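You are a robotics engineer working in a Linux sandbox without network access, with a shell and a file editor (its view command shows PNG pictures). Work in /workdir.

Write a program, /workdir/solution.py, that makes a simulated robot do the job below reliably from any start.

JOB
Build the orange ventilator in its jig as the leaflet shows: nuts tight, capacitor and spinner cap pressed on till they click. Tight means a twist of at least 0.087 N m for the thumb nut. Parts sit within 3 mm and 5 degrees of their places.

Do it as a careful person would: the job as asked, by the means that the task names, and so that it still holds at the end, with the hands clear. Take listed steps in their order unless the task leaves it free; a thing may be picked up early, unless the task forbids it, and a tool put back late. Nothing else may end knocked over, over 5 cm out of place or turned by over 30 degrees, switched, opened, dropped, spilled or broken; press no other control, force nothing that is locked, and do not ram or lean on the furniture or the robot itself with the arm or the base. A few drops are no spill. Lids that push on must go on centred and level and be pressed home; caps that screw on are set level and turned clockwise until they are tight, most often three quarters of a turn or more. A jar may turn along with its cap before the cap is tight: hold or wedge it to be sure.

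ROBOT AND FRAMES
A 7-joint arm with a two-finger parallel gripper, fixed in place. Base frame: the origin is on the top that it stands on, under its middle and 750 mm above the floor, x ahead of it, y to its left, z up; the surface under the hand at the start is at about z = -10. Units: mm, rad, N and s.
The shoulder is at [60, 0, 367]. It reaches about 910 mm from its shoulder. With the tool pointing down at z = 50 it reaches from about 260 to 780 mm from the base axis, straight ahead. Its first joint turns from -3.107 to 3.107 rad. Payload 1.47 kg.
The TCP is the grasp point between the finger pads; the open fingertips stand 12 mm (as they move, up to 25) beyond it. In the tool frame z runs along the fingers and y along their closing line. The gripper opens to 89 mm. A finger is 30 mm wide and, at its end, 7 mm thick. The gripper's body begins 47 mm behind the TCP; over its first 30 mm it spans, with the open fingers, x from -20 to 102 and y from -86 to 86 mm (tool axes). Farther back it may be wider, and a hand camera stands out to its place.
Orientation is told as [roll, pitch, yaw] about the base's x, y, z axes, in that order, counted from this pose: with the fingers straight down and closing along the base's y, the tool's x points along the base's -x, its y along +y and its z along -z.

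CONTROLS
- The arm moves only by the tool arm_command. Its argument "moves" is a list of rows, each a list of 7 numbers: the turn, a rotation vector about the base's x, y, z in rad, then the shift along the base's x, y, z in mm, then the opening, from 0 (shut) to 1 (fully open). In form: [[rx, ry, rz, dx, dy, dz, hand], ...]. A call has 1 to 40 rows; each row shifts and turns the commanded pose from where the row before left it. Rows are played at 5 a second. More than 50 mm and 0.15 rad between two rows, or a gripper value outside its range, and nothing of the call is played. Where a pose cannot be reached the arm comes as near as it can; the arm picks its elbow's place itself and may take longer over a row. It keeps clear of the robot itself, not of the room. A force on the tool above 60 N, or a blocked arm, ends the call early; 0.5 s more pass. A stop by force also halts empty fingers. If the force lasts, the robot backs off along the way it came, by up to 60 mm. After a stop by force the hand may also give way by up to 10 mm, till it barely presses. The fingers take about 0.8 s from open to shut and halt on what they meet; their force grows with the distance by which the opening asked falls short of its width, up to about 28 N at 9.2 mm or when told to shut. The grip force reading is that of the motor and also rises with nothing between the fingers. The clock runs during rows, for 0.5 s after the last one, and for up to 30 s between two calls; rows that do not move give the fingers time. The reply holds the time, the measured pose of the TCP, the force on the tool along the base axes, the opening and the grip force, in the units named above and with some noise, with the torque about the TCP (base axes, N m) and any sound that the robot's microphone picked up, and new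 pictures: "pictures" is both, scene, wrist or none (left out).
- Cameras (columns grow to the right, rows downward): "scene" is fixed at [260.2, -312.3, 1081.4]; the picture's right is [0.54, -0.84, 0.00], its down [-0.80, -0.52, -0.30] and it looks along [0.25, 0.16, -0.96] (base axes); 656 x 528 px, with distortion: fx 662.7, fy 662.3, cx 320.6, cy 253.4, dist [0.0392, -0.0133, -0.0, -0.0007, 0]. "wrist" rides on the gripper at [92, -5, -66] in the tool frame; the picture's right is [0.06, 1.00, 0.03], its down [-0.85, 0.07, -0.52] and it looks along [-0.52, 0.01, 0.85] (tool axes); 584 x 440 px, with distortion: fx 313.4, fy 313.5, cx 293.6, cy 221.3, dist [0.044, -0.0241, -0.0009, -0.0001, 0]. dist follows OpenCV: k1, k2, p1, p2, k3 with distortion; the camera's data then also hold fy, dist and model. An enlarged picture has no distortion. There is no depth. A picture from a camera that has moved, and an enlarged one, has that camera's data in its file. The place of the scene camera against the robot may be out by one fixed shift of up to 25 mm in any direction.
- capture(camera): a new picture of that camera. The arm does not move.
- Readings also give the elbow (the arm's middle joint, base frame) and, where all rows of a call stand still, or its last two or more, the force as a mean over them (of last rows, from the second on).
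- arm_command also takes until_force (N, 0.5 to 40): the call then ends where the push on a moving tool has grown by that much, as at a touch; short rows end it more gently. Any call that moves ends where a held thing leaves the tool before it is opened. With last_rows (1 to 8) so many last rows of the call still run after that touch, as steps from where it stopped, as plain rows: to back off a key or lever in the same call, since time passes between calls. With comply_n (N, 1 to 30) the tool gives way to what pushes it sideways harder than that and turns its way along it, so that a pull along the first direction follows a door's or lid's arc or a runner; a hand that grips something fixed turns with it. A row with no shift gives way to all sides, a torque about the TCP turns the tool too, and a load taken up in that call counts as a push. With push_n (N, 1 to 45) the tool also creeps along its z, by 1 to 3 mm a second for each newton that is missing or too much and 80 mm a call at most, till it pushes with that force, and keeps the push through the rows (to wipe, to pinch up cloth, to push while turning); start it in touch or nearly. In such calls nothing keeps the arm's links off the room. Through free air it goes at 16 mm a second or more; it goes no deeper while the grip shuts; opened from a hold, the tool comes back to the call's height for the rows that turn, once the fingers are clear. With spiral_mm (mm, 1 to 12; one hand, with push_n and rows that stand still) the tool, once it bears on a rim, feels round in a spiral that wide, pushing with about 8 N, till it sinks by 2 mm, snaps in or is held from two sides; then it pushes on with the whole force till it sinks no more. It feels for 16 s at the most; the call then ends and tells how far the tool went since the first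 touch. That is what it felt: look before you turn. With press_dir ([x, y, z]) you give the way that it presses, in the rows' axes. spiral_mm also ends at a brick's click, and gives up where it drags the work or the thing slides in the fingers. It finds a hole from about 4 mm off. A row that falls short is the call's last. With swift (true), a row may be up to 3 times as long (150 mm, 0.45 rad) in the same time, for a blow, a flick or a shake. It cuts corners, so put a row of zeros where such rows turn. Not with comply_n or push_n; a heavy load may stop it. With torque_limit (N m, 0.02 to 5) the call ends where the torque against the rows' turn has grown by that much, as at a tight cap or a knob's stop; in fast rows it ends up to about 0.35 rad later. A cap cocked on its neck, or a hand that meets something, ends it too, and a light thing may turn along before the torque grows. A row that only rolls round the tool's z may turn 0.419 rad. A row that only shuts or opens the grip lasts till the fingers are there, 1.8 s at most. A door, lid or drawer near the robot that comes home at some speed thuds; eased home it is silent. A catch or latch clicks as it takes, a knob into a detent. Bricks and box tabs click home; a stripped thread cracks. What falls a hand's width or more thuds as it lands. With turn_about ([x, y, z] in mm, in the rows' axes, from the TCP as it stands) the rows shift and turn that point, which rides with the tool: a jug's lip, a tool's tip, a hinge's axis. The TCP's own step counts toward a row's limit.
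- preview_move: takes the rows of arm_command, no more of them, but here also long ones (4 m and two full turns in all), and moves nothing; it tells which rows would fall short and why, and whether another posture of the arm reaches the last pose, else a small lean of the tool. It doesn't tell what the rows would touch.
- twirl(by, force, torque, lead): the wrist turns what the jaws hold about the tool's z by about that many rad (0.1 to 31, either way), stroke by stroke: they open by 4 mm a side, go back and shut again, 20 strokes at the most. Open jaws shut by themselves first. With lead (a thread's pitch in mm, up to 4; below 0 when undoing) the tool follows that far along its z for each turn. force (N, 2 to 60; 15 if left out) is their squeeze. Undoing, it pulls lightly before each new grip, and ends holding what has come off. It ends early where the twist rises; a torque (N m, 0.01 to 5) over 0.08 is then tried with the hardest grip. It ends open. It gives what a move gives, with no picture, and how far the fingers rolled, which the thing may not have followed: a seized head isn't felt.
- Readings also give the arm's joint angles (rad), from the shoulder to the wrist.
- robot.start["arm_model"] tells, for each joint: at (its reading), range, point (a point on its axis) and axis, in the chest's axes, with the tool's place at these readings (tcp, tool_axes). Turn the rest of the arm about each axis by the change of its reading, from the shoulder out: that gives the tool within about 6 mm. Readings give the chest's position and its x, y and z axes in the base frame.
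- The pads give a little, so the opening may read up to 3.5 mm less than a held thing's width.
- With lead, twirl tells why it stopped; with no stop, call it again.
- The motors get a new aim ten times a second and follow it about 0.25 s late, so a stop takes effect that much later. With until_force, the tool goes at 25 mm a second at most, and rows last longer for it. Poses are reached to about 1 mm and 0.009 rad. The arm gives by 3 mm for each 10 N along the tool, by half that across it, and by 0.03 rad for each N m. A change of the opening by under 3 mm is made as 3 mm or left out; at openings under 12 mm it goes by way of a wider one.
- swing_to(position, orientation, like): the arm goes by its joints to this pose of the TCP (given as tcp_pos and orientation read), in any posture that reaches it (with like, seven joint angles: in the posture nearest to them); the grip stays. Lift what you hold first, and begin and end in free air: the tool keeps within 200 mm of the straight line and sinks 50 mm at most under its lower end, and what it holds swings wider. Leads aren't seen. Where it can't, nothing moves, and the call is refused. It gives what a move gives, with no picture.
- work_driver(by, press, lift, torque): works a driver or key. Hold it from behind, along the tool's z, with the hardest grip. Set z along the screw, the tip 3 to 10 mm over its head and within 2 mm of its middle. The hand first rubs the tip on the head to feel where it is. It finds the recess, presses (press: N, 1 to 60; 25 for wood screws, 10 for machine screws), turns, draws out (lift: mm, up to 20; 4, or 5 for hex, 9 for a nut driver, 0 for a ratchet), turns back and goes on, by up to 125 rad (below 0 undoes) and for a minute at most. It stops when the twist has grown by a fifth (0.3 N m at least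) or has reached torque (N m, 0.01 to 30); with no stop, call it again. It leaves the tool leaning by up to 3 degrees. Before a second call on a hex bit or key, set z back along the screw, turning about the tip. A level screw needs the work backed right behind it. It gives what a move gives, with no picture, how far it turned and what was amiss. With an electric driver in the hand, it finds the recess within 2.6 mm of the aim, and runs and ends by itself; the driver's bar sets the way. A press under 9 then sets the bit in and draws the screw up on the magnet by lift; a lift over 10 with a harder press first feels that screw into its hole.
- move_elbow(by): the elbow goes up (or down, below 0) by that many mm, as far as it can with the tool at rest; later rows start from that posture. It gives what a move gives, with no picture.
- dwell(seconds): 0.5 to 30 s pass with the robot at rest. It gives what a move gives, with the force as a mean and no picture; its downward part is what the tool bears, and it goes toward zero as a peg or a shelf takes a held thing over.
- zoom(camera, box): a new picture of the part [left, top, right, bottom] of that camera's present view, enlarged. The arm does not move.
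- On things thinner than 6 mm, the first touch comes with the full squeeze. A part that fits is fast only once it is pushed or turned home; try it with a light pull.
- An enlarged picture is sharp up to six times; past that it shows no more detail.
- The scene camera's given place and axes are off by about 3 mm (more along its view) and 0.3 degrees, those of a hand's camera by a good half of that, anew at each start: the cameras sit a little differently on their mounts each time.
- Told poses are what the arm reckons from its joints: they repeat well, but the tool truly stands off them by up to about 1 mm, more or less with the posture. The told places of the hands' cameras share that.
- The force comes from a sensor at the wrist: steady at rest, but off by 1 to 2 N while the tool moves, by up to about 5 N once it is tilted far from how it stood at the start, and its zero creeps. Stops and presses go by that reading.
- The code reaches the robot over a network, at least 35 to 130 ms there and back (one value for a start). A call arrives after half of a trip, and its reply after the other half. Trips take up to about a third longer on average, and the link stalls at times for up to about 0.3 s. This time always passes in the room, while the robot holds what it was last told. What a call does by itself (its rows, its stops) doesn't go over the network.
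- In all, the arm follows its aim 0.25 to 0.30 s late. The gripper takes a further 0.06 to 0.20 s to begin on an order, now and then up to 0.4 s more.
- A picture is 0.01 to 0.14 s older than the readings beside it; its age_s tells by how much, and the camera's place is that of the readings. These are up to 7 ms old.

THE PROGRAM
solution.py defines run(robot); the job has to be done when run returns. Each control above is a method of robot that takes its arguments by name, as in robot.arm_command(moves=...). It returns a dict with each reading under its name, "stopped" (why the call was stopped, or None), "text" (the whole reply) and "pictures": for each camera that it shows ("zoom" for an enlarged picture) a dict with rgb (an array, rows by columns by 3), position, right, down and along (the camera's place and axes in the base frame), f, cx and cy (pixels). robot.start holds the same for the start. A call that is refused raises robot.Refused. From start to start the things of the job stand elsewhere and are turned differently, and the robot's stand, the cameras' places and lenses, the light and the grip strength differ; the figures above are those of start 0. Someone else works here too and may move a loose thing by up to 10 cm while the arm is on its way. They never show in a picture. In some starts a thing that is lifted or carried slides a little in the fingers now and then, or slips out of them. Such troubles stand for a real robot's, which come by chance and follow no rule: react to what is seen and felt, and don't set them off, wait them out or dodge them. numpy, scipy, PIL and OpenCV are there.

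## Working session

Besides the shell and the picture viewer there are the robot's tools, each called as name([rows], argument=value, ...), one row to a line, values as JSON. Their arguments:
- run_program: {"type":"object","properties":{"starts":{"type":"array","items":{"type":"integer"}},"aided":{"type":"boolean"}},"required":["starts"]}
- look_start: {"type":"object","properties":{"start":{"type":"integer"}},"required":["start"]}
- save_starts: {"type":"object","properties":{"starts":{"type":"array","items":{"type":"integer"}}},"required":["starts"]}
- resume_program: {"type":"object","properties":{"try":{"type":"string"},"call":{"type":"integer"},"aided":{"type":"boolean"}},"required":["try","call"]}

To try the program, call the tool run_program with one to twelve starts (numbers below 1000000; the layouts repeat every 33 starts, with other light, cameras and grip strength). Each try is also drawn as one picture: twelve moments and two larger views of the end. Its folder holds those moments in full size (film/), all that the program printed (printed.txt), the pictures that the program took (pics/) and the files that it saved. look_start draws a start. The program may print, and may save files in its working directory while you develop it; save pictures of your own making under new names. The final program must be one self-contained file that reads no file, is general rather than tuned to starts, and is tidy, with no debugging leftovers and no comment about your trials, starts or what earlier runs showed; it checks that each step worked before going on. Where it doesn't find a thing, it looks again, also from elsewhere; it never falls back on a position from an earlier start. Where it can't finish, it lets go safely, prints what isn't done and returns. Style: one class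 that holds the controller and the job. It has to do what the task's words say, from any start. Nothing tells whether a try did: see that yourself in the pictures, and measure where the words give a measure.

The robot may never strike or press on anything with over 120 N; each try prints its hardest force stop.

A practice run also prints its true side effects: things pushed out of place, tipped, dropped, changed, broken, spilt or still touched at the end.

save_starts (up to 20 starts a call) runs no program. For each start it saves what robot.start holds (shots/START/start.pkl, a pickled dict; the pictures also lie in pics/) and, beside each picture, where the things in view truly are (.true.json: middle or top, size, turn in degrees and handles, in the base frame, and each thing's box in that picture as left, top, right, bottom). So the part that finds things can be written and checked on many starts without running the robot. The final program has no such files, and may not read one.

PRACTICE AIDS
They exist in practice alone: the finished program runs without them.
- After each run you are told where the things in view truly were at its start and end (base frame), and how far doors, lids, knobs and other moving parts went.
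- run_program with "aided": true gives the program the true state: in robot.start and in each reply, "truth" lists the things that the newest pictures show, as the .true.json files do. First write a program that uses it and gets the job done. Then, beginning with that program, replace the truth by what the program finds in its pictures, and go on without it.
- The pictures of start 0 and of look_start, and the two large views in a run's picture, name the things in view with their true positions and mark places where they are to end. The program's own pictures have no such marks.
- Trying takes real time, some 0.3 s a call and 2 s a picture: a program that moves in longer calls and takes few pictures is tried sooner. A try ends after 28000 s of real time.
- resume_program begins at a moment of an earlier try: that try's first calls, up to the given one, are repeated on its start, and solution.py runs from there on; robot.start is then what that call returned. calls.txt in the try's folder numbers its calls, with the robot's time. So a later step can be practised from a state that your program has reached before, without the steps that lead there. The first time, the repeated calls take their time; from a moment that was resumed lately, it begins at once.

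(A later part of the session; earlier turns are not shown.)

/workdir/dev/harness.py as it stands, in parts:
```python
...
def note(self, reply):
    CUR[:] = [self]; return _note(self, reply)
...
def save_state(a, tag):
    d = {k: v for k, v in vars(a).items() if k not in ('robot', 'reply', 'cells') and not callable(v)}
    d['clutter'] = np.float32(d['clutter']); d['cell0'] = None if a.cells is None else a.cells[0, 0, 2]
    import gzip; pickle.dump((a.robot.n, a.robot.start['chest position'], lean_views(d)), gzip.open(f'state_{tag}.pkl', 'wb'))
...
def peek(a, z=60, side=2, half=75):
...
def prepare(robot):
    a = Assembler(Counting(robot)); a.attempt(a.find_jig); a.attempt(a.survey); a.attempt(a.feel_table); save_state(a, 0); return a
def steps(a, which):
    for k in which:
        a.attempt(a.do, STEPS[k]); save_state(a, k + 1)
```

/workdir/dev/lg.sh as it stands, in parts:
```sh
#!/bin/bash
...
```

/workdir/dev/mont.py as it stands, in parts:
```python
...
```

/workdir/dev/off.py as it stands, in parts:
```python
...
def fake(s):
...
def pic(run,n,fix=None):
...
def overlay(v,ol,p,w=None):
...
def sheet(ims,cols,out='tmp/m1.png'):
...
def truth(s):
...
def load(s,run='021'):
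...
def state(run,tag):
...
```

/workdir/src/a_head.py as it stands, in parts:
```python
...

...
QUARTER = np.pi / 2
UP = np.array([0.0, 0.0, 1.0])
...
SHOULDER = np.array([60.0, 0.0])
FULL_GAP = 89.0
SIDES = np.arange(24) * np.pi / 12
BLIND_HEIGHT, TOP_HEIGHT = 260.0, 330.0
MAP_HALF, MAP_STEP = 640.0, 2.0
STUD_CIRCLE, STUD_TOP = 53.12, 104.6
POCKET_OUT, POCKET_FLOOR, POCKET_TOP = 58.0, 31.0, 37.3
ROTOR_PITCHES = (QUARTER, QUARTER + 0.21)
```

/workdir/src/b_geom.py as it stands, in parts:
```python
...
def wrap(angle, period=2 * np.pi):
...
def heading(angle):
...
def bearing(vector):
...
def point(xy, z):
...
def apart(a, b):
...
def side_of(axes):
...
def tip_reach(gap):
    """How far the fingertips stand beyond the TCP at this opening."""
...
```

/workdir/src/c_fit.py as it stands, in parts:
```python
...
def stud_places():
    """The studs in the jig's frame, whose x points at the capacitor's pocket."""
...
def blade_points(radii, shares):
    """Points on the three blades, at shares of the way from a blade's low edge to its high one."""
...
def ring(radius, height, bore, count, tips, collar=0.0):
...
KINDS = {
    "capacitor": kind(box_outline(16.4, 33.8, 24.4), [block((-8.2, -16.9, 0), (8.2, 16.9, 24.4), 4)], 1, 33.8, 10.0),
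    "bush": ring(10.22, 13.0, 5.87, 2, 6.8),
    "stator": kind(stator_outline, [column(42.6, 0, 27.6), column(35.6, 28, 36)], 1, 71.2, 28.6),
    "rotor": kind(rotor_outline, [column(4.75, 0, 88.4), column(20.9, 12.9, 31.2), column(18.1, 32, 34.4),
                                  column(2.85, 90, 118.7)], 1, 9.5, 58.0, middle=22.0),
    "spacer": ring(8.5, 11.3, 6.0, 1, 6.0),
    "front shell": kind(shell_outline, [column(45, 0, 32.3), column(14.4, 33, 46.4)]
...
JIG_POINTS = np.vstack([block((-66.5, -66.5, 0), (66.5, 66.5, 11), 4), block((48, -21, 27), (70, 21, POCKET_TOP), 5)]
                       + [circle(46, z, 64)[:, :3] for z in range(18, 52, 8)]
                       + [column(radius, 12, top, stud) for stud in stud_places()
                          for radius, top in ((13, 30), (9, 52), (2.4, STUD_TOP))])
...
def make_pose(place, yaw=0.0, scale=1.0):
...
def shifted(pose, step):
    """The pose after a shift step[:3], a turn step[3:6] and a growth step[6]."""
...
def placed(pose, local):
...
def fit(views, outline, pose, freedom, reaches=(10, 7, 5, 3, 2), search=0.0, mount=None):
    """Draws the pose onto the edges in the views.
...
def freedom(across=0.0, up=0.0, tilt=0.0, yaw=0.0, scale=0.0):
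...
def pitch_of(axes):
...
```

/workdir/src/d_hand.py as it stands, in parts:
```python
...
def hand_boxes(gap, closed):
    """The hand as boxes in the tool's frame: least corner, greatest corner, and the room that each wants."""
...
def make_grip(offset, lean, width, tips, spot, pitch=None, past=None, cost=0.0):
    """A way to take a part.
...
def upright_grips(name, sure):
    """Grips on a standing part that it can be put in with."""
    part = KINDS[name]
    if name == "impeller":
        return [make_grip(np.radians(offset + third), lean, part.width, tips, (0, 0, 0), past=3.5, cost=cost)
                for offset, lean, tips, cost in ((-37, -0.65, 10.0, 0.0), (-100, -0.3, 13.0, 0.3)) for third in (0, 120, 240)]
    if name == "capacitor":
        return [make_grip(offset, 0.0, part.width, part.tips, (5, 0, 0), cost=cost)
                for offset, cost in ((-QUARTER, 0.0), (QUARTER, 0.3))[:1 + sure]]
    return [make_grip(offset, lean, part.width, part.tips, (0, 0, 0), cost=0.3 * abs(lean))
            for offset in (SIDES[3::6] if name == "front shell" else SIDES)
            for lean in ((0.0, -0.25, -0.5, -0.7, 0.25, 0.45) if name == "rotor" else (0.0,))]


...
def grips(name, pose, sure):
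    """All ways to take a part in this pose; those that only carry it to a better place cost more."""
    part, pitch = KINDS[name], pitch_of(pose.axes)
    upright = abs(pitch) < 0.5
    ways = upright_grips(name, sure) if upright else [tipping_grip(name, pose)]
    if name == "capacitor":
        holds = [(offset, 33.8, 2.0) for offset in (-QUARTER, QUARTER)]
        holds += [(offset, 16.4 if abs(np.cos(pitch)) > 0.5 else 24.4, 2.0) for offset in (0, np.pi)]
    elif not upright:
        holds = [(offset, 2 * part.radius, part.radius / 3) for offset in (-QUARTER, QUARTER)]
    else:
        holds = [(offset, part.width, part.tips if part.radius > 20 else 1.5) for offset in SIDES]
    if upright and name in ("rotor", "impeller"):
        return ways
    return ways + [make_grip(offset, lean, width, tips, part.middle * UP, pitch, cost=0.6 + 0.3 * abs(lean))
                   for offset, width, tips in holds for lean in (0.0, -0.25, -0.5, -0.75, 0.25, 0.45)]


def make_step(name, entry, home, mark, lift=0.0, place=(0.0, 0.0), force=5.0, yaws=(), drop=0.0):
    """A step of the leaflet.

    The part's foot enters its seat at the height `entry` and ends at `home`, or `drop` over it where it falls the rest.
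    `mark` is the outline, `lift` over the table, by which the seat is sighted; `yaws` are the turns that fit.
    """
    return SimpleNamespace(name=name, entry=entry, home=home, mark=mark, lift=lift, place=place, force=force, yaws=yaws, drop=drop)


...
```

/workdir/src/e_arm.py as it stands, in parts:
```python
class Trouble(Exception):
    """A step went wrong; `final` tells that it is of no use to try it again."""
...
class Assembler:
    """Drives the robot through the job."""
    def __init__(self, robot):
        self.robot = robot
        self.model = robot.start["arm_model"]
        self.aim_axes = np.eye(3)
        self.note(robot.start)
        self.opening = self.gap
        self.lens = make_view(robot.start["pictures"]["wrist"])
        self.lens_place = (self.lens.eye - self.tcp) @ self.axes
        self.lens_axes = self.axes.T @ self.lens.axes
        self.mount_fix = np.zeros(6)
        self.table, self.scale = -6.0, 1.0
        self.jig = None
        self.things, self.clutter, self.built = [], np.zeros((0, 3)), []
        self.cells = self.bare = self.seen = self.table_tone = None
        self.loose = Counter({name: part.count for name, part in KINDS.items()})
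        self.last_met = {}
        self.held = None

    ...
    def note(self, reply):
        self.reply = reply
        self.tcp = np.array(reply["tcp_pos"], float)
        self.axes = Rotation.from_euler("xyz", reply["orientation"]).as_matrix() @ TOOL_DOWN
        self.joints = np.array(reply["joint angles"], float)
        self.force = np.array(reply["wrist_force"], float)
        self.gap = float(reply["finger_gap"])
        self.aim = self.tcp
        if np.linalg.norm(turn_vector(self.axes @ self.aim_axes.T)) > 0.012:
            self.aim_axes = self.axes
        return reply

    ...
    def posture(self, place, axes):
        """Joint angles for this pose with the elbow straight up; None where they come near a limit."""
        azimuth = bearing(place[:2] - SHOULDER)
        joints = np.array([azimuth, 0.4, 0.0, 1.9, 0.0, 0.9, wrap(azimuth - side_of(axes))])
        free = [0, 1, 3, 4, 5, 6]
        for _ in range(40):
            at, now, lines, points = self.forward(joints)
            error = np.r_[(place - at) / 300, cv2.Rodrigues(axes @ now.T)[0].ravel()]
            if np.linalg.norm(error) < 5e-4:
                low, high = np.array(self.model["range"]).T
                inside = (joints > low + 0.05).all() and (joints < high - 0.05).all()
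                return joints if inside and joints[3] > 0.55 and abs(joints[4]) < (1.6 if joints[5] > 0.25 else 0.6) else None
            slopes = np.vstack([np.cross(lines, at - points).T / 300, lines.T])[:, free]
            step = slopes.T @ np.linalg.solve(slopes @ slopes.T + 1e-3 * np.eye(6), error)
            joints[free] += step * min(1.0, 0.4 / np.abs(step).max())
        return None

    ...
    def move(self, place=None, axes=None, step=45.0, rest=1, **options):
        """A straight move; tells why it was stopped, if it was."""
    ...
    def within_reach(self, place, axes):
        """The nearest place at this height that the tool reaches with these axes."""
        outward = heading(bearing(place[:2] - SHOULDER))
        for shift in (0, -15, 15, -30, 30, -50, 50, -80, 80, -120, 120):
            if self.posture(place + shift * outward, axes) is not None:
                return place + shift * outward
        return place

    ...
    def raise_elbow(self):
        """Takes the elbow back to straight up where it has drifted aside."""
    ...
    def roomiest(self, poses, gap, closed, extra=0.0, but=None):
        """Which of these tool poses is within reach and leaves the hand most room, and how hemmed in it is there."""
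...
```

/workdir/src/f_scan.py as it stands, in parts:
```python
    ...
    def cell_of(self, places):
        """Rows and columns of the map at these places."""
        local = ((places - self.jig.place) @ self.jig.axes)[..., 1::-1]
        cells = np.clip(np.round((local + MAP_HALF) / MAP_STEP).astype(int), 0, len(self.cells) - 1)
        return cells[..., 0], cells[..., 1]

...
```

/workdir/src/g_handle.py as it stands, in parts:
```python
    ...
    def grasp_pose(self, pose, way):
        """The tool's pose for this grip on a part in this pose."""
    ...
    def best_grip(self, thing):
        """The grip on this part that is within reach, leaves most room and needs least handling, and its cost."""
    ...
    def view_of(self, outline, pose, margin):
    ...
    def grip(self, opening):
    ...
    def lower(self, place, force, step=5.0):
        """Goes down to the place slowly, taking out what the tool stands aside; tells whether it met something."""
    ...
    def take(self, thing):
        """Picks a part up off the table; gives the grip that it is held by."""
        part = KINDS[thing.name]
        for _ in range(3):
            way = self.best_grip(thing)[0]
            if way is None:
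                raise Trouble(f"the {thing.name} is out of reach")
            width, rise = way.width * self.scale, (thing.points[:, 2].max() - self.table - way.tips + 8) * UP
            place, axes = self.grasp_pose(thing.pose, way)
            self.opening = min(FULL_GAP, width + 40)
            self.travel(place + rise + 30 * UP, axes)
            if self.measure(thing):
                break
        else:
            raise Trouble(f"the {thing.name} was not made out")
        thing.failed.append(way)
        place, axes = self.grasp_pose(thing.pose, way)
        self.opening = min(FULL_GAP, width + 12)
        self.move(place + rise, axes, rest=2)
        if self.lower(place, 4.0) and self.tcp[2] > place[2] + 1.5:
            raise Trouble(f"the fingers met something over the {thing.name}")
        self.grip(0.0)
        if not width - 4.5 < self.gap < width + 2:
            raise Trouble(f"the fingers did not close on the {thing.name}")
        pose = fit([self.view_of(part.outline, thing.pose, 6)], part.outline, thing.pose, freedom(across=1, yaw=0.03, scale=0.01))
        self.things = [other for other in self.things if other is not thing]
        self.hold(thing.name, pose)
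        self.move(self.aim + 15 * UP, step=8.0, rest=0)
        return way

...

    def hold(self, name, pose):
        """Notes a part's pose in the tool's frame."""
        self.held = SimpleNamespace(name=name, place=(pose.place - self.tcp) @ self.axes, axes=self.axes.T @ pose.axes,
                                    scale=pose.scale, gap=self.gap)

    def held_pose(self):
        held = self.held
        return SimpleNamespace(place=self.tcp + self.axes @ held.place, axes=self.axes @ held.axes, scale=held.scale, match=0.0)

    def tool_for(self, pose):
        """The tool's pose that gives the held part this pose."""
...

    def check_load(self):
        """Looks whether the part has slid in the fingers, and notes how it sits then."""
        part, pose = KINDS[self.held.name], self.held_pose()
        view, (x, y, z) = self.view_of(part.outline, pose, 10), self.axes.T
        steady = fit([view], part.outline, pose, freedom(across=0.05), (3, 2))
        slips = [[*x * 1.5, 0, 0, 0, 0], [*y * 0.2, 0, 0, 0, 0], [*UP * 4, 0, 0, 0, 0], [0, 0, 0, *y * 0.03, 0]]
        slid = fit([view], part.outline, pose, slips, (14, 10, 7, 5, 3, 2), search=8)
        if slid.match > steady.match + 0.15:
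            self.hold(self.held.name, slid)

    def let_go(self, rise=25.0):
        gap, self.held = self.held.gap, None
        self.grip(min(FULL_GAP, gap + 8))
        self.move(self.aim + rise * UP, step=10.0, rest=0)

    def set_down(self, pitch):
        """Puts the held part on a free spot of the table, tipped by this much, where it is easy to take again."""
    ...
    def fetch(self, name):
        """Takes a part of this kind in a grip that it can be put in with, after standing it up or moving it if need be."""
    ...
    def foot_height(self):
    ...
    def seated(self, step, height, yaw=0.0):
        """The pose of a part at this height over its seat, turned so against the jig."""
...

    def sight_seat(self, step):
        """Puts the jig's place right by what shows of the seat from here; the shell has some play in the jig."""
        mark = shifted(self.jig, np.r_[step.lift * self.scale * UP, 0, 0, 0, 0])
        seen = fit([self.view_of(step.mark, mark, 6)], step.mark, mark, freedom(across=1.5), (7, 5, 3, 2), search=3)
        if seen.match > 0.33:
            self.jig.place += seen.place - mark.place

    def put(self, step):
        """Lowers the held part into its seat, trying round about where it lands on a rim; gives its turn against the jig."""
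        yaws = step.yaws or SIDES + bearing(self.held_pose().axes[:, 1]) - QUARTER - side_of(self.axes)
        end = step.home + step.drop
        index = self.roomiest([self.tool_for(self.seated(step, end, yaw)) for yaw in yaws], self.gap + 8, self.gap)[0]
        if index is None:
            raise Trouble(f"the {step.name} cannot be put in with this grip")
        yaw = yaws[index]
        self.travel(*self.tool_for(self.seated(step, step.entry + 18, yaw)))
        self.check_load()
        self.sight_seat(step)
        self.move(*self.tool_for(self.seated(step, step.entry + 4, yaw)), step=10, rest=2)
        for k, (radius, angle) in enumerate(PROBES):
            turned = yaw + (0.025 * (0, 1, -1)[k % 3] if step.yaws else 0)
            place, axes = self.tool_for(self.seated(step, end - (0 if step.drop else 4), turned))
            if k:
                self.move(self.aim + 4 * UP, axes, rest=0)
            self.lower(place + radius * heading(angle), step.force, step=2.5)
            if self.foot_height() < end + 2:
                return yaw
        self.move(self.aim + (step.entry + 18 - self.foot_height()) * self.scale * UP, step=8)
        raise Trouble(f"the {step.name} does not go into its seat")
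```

```bash
cd /workdir && sed -n '92,102p' runs/026_start8/calls.txt | cut -c1-140; python3 dev/mont.py 6 260 runs/026_start8/pics/{086,095,105}_zoom.png runs/026_start0/pics/{112,119}_zoom.png runs/025_start0/pics/116_zoom.png
```

```text
92 123.3 s arm_command
93 124.6 s arm_command
94 130.2 s arm_command
95 131.5 s swing_to
96 132.7 s arm_command
97 132.8 s zoom
98 133.0 s zoom
99 134.4 s arm_command
100 136.1 s arm_command
101 136.9 s arm_command
102 138.6 s arm_command
```

View /workdir/tmp/m1.png

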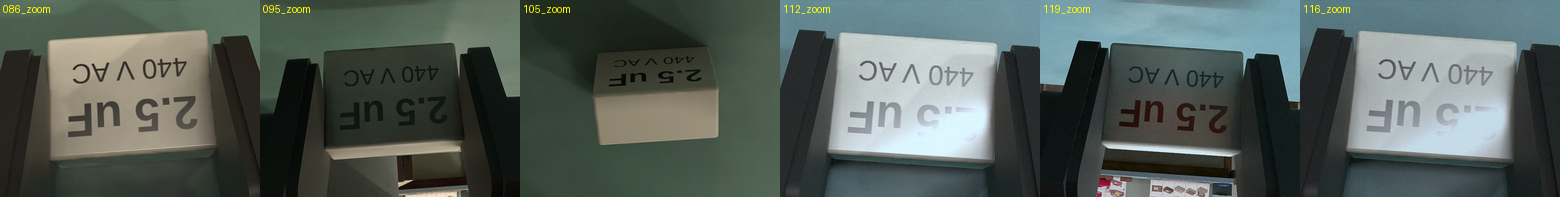

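```bash
cd /workdir && cat > tmp/p1.py <<'E'
exec(open('/workdir/dev/off.py').read())
ims=[]
for run,n in (('026_start8',118),('026_start0',141)):
    a=state(run,'0')
    v=pic(run,n,a.mount_fix)
    for se in (0,3):
        r=fit([v],pocket_outline,a.jig,freedom(across=1.5),(7,5,3,2),search=se)
        print(run,n,se,r.match,r.place-a.jig.place)
    ims+=[overlay(v,pocket_outline,a.jig,400),overlay(v,pocket_outline,r,400)]
sheet(ims,4)
E
python3 tmp/p1.py
```

```text
026_start8 118 0 0.5543478260869565 [0.   0.65 0.  ]
026_start8 118 3 0.532608695652174 [0.   0.65 0.  ]
026_start0 141 0 0.43478260869565216 [-0.04 -0.31  0.  ]
026_start0 141 3 0.42391304347826086 [0.81 0.39 0.  ]
```

View /workdir/tmp/m1.png

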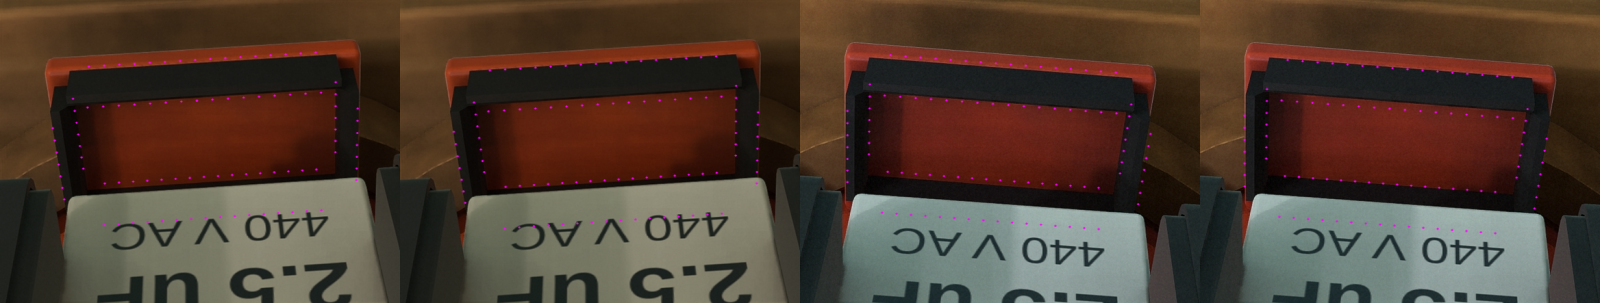

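```bash
cd /workdir && sed -i 's/POCKET_OUT, POCKET_FLOOR, POCKET_TOP = 58.0, 31.0, 37.3/POCKET_OUT, POCKET_FLOOR, POCKET_TOP = 58.0, 31.7, 37.3/' src/a_head.py && python3 tmp/p1.py && cat > tmp/p2.py <<'E'
exec(open('/workdir/dev/off.py').read())
# where do parts lie relative to the shoulder, per kind
R={}
for s in range(20):
    try: T=truth(s)
    except Exception as e: continue
    for t in T: R.setdefault(t['name'],[]).append(round(apart(t['centre'],SHOULDER)))
for k,v in R.items(): v=sorted(v); print(k,len(v),v[:5],v[-5:])
E
python3 tmp/p2.py
```

```text
026_start8 118 0 0.44565217391304346 [-0.02  0.21  0.  ]
026_start8 118 3 0.44565217391304346 [-0.01  0.23  0.  ]
026_start0 141 0 0.5652173913043478 [0.56 0.   0.  ]
026_start0 141 3 0.5 [0.49 0.05 0.  ]
bush 40 [215, 228, 234, 270, 299] [663, 663, 669, 687, 752]
stator 20 [185, 206, 233, 284, 293] [447, 472, 475, 521, 534]
rotor 20 [168, 200, 205, 245, 248] [414, 435, 438, 461, 653]
spacer 20 [233, 241, 306, 318, 331] [614, 633, 681, 695, 711]
front shell 20 [238, 344, 361, 370, 378] [436, 466, 479, 621, 715]
grommet 79 [118, 244, 262, 273, 282] [739, 752, 758, 759, 770]
impeller 20 [325, 444, 607, 615, 623] [709, 742, 749, 753, 774]
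nut 80 [167, 173, 193, 217, 226] [744, 754, 758, 772, 818]
capacitor 20 [178, 223, 245, 283, 301] [484, 539, 539, 589, 754]
cap 1 [578] [578]
```

```bash
cd /workdir && cat > tmp/p3.py <<'E'
exec(open('/workdir/dev/off.py').read())
a=fake(0); a.table=0; a.scale=1
B=blade_points(np.linspace(21,88,60),np.linspace(0,1,50)).reshape(-1,3)+[0,0,1.0]
pose=make_pose([0,0,0])
low,high,room=hand_boxes(41.7+12,41.7)
for lean in (-.8,-.65,-.45,-.3,0,.3,.45):
  out=[]
  for off in range(-120,0,4):
    for past in (3.5,7,11,15):
      for tips in np.arange(4,19,.5):
        w=make_grip(np.radians(off),lean,41.7,tips,(0,0,0),past=past)
        p,ax=a.grasp_pose(pose,w); L=(B-p)@ax
        c=np.maximum(low[:,None]-L,L-high[:,None]).max(-1).min()
        if c>1.5:
            out.append((round(20.7-tips-past*np.tan(abs(lean)),1),off,past,tips)); break
  print(lean,[tuple(float(x) for x in o) for o in sorted(out)[::-1][:5]])
E
python3 tmp/p3.py
```

```text
-0.8 [(6.1, -36.0, 3.5, 11.0), (5.6, -40.0, 3.5, 11.5), (5.1, -32.0, 3.5, 12.0), (4.5, -40.0, 7.0, 9.0), (4.1, -28.0, 3.5, 13.0)]
-0.65 [(6.0, -32.0, 3.5, 12.0), (6.0, -36.0, 3.5, 12.0), (5.5, -28.0, 3.5, 12.5), (5.4, -36.0, 7.0, 10.0), (4.9, -32.0, 7.0, 10.5)]
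-0.45 [(5.0, -32.0, 15.0, 8.5), (5.0, -32.0, 3.5, 14.0), (4.9, -28.0, 11.0, 10.5), (4.9, -32.0, 11.0, 10.5), (4.8, -28.0, 7.0, 12.5)]
-0.3 [(3.6, -96.0, 3.5, 16.0), (3.6, -100.0, 3.5, 16.0), (3.3, -28.0, 11.0, 14.0), (3.3, -32.0, 11.0, 14.0), (3.1, -28.0, 15.0, 13.0)]
0 [(6.2, -40.0, 3.5, 14.5), (4.7, -36.0, 3.5, 16.0), (3.7, -32.0, 3.5, 17.0), (2.7, -28.0, 3.5, 18.0), (2.7, -36.0, 7.0, 18.0)]
0.3 [(3.6, -36.0, 3.5, 16.0), (3.6, -40.0, 3.5, 16.0), (3.3, -88.0, 11.0, 14.0), (3.3, -92.0, 11.0, 14.0), (3.1, -88.0, 15.0, 13.0)]
0.45 [(5.0, -92.0, 15.0, 8.5), (5.0, -92.0, 3.5, 14.0), (4.9, -88.0, 11.0, 10.5), (4.9, -92.0, 11.0, 10.5), (4.8, -88.0, 7.0, 12.5)]
```

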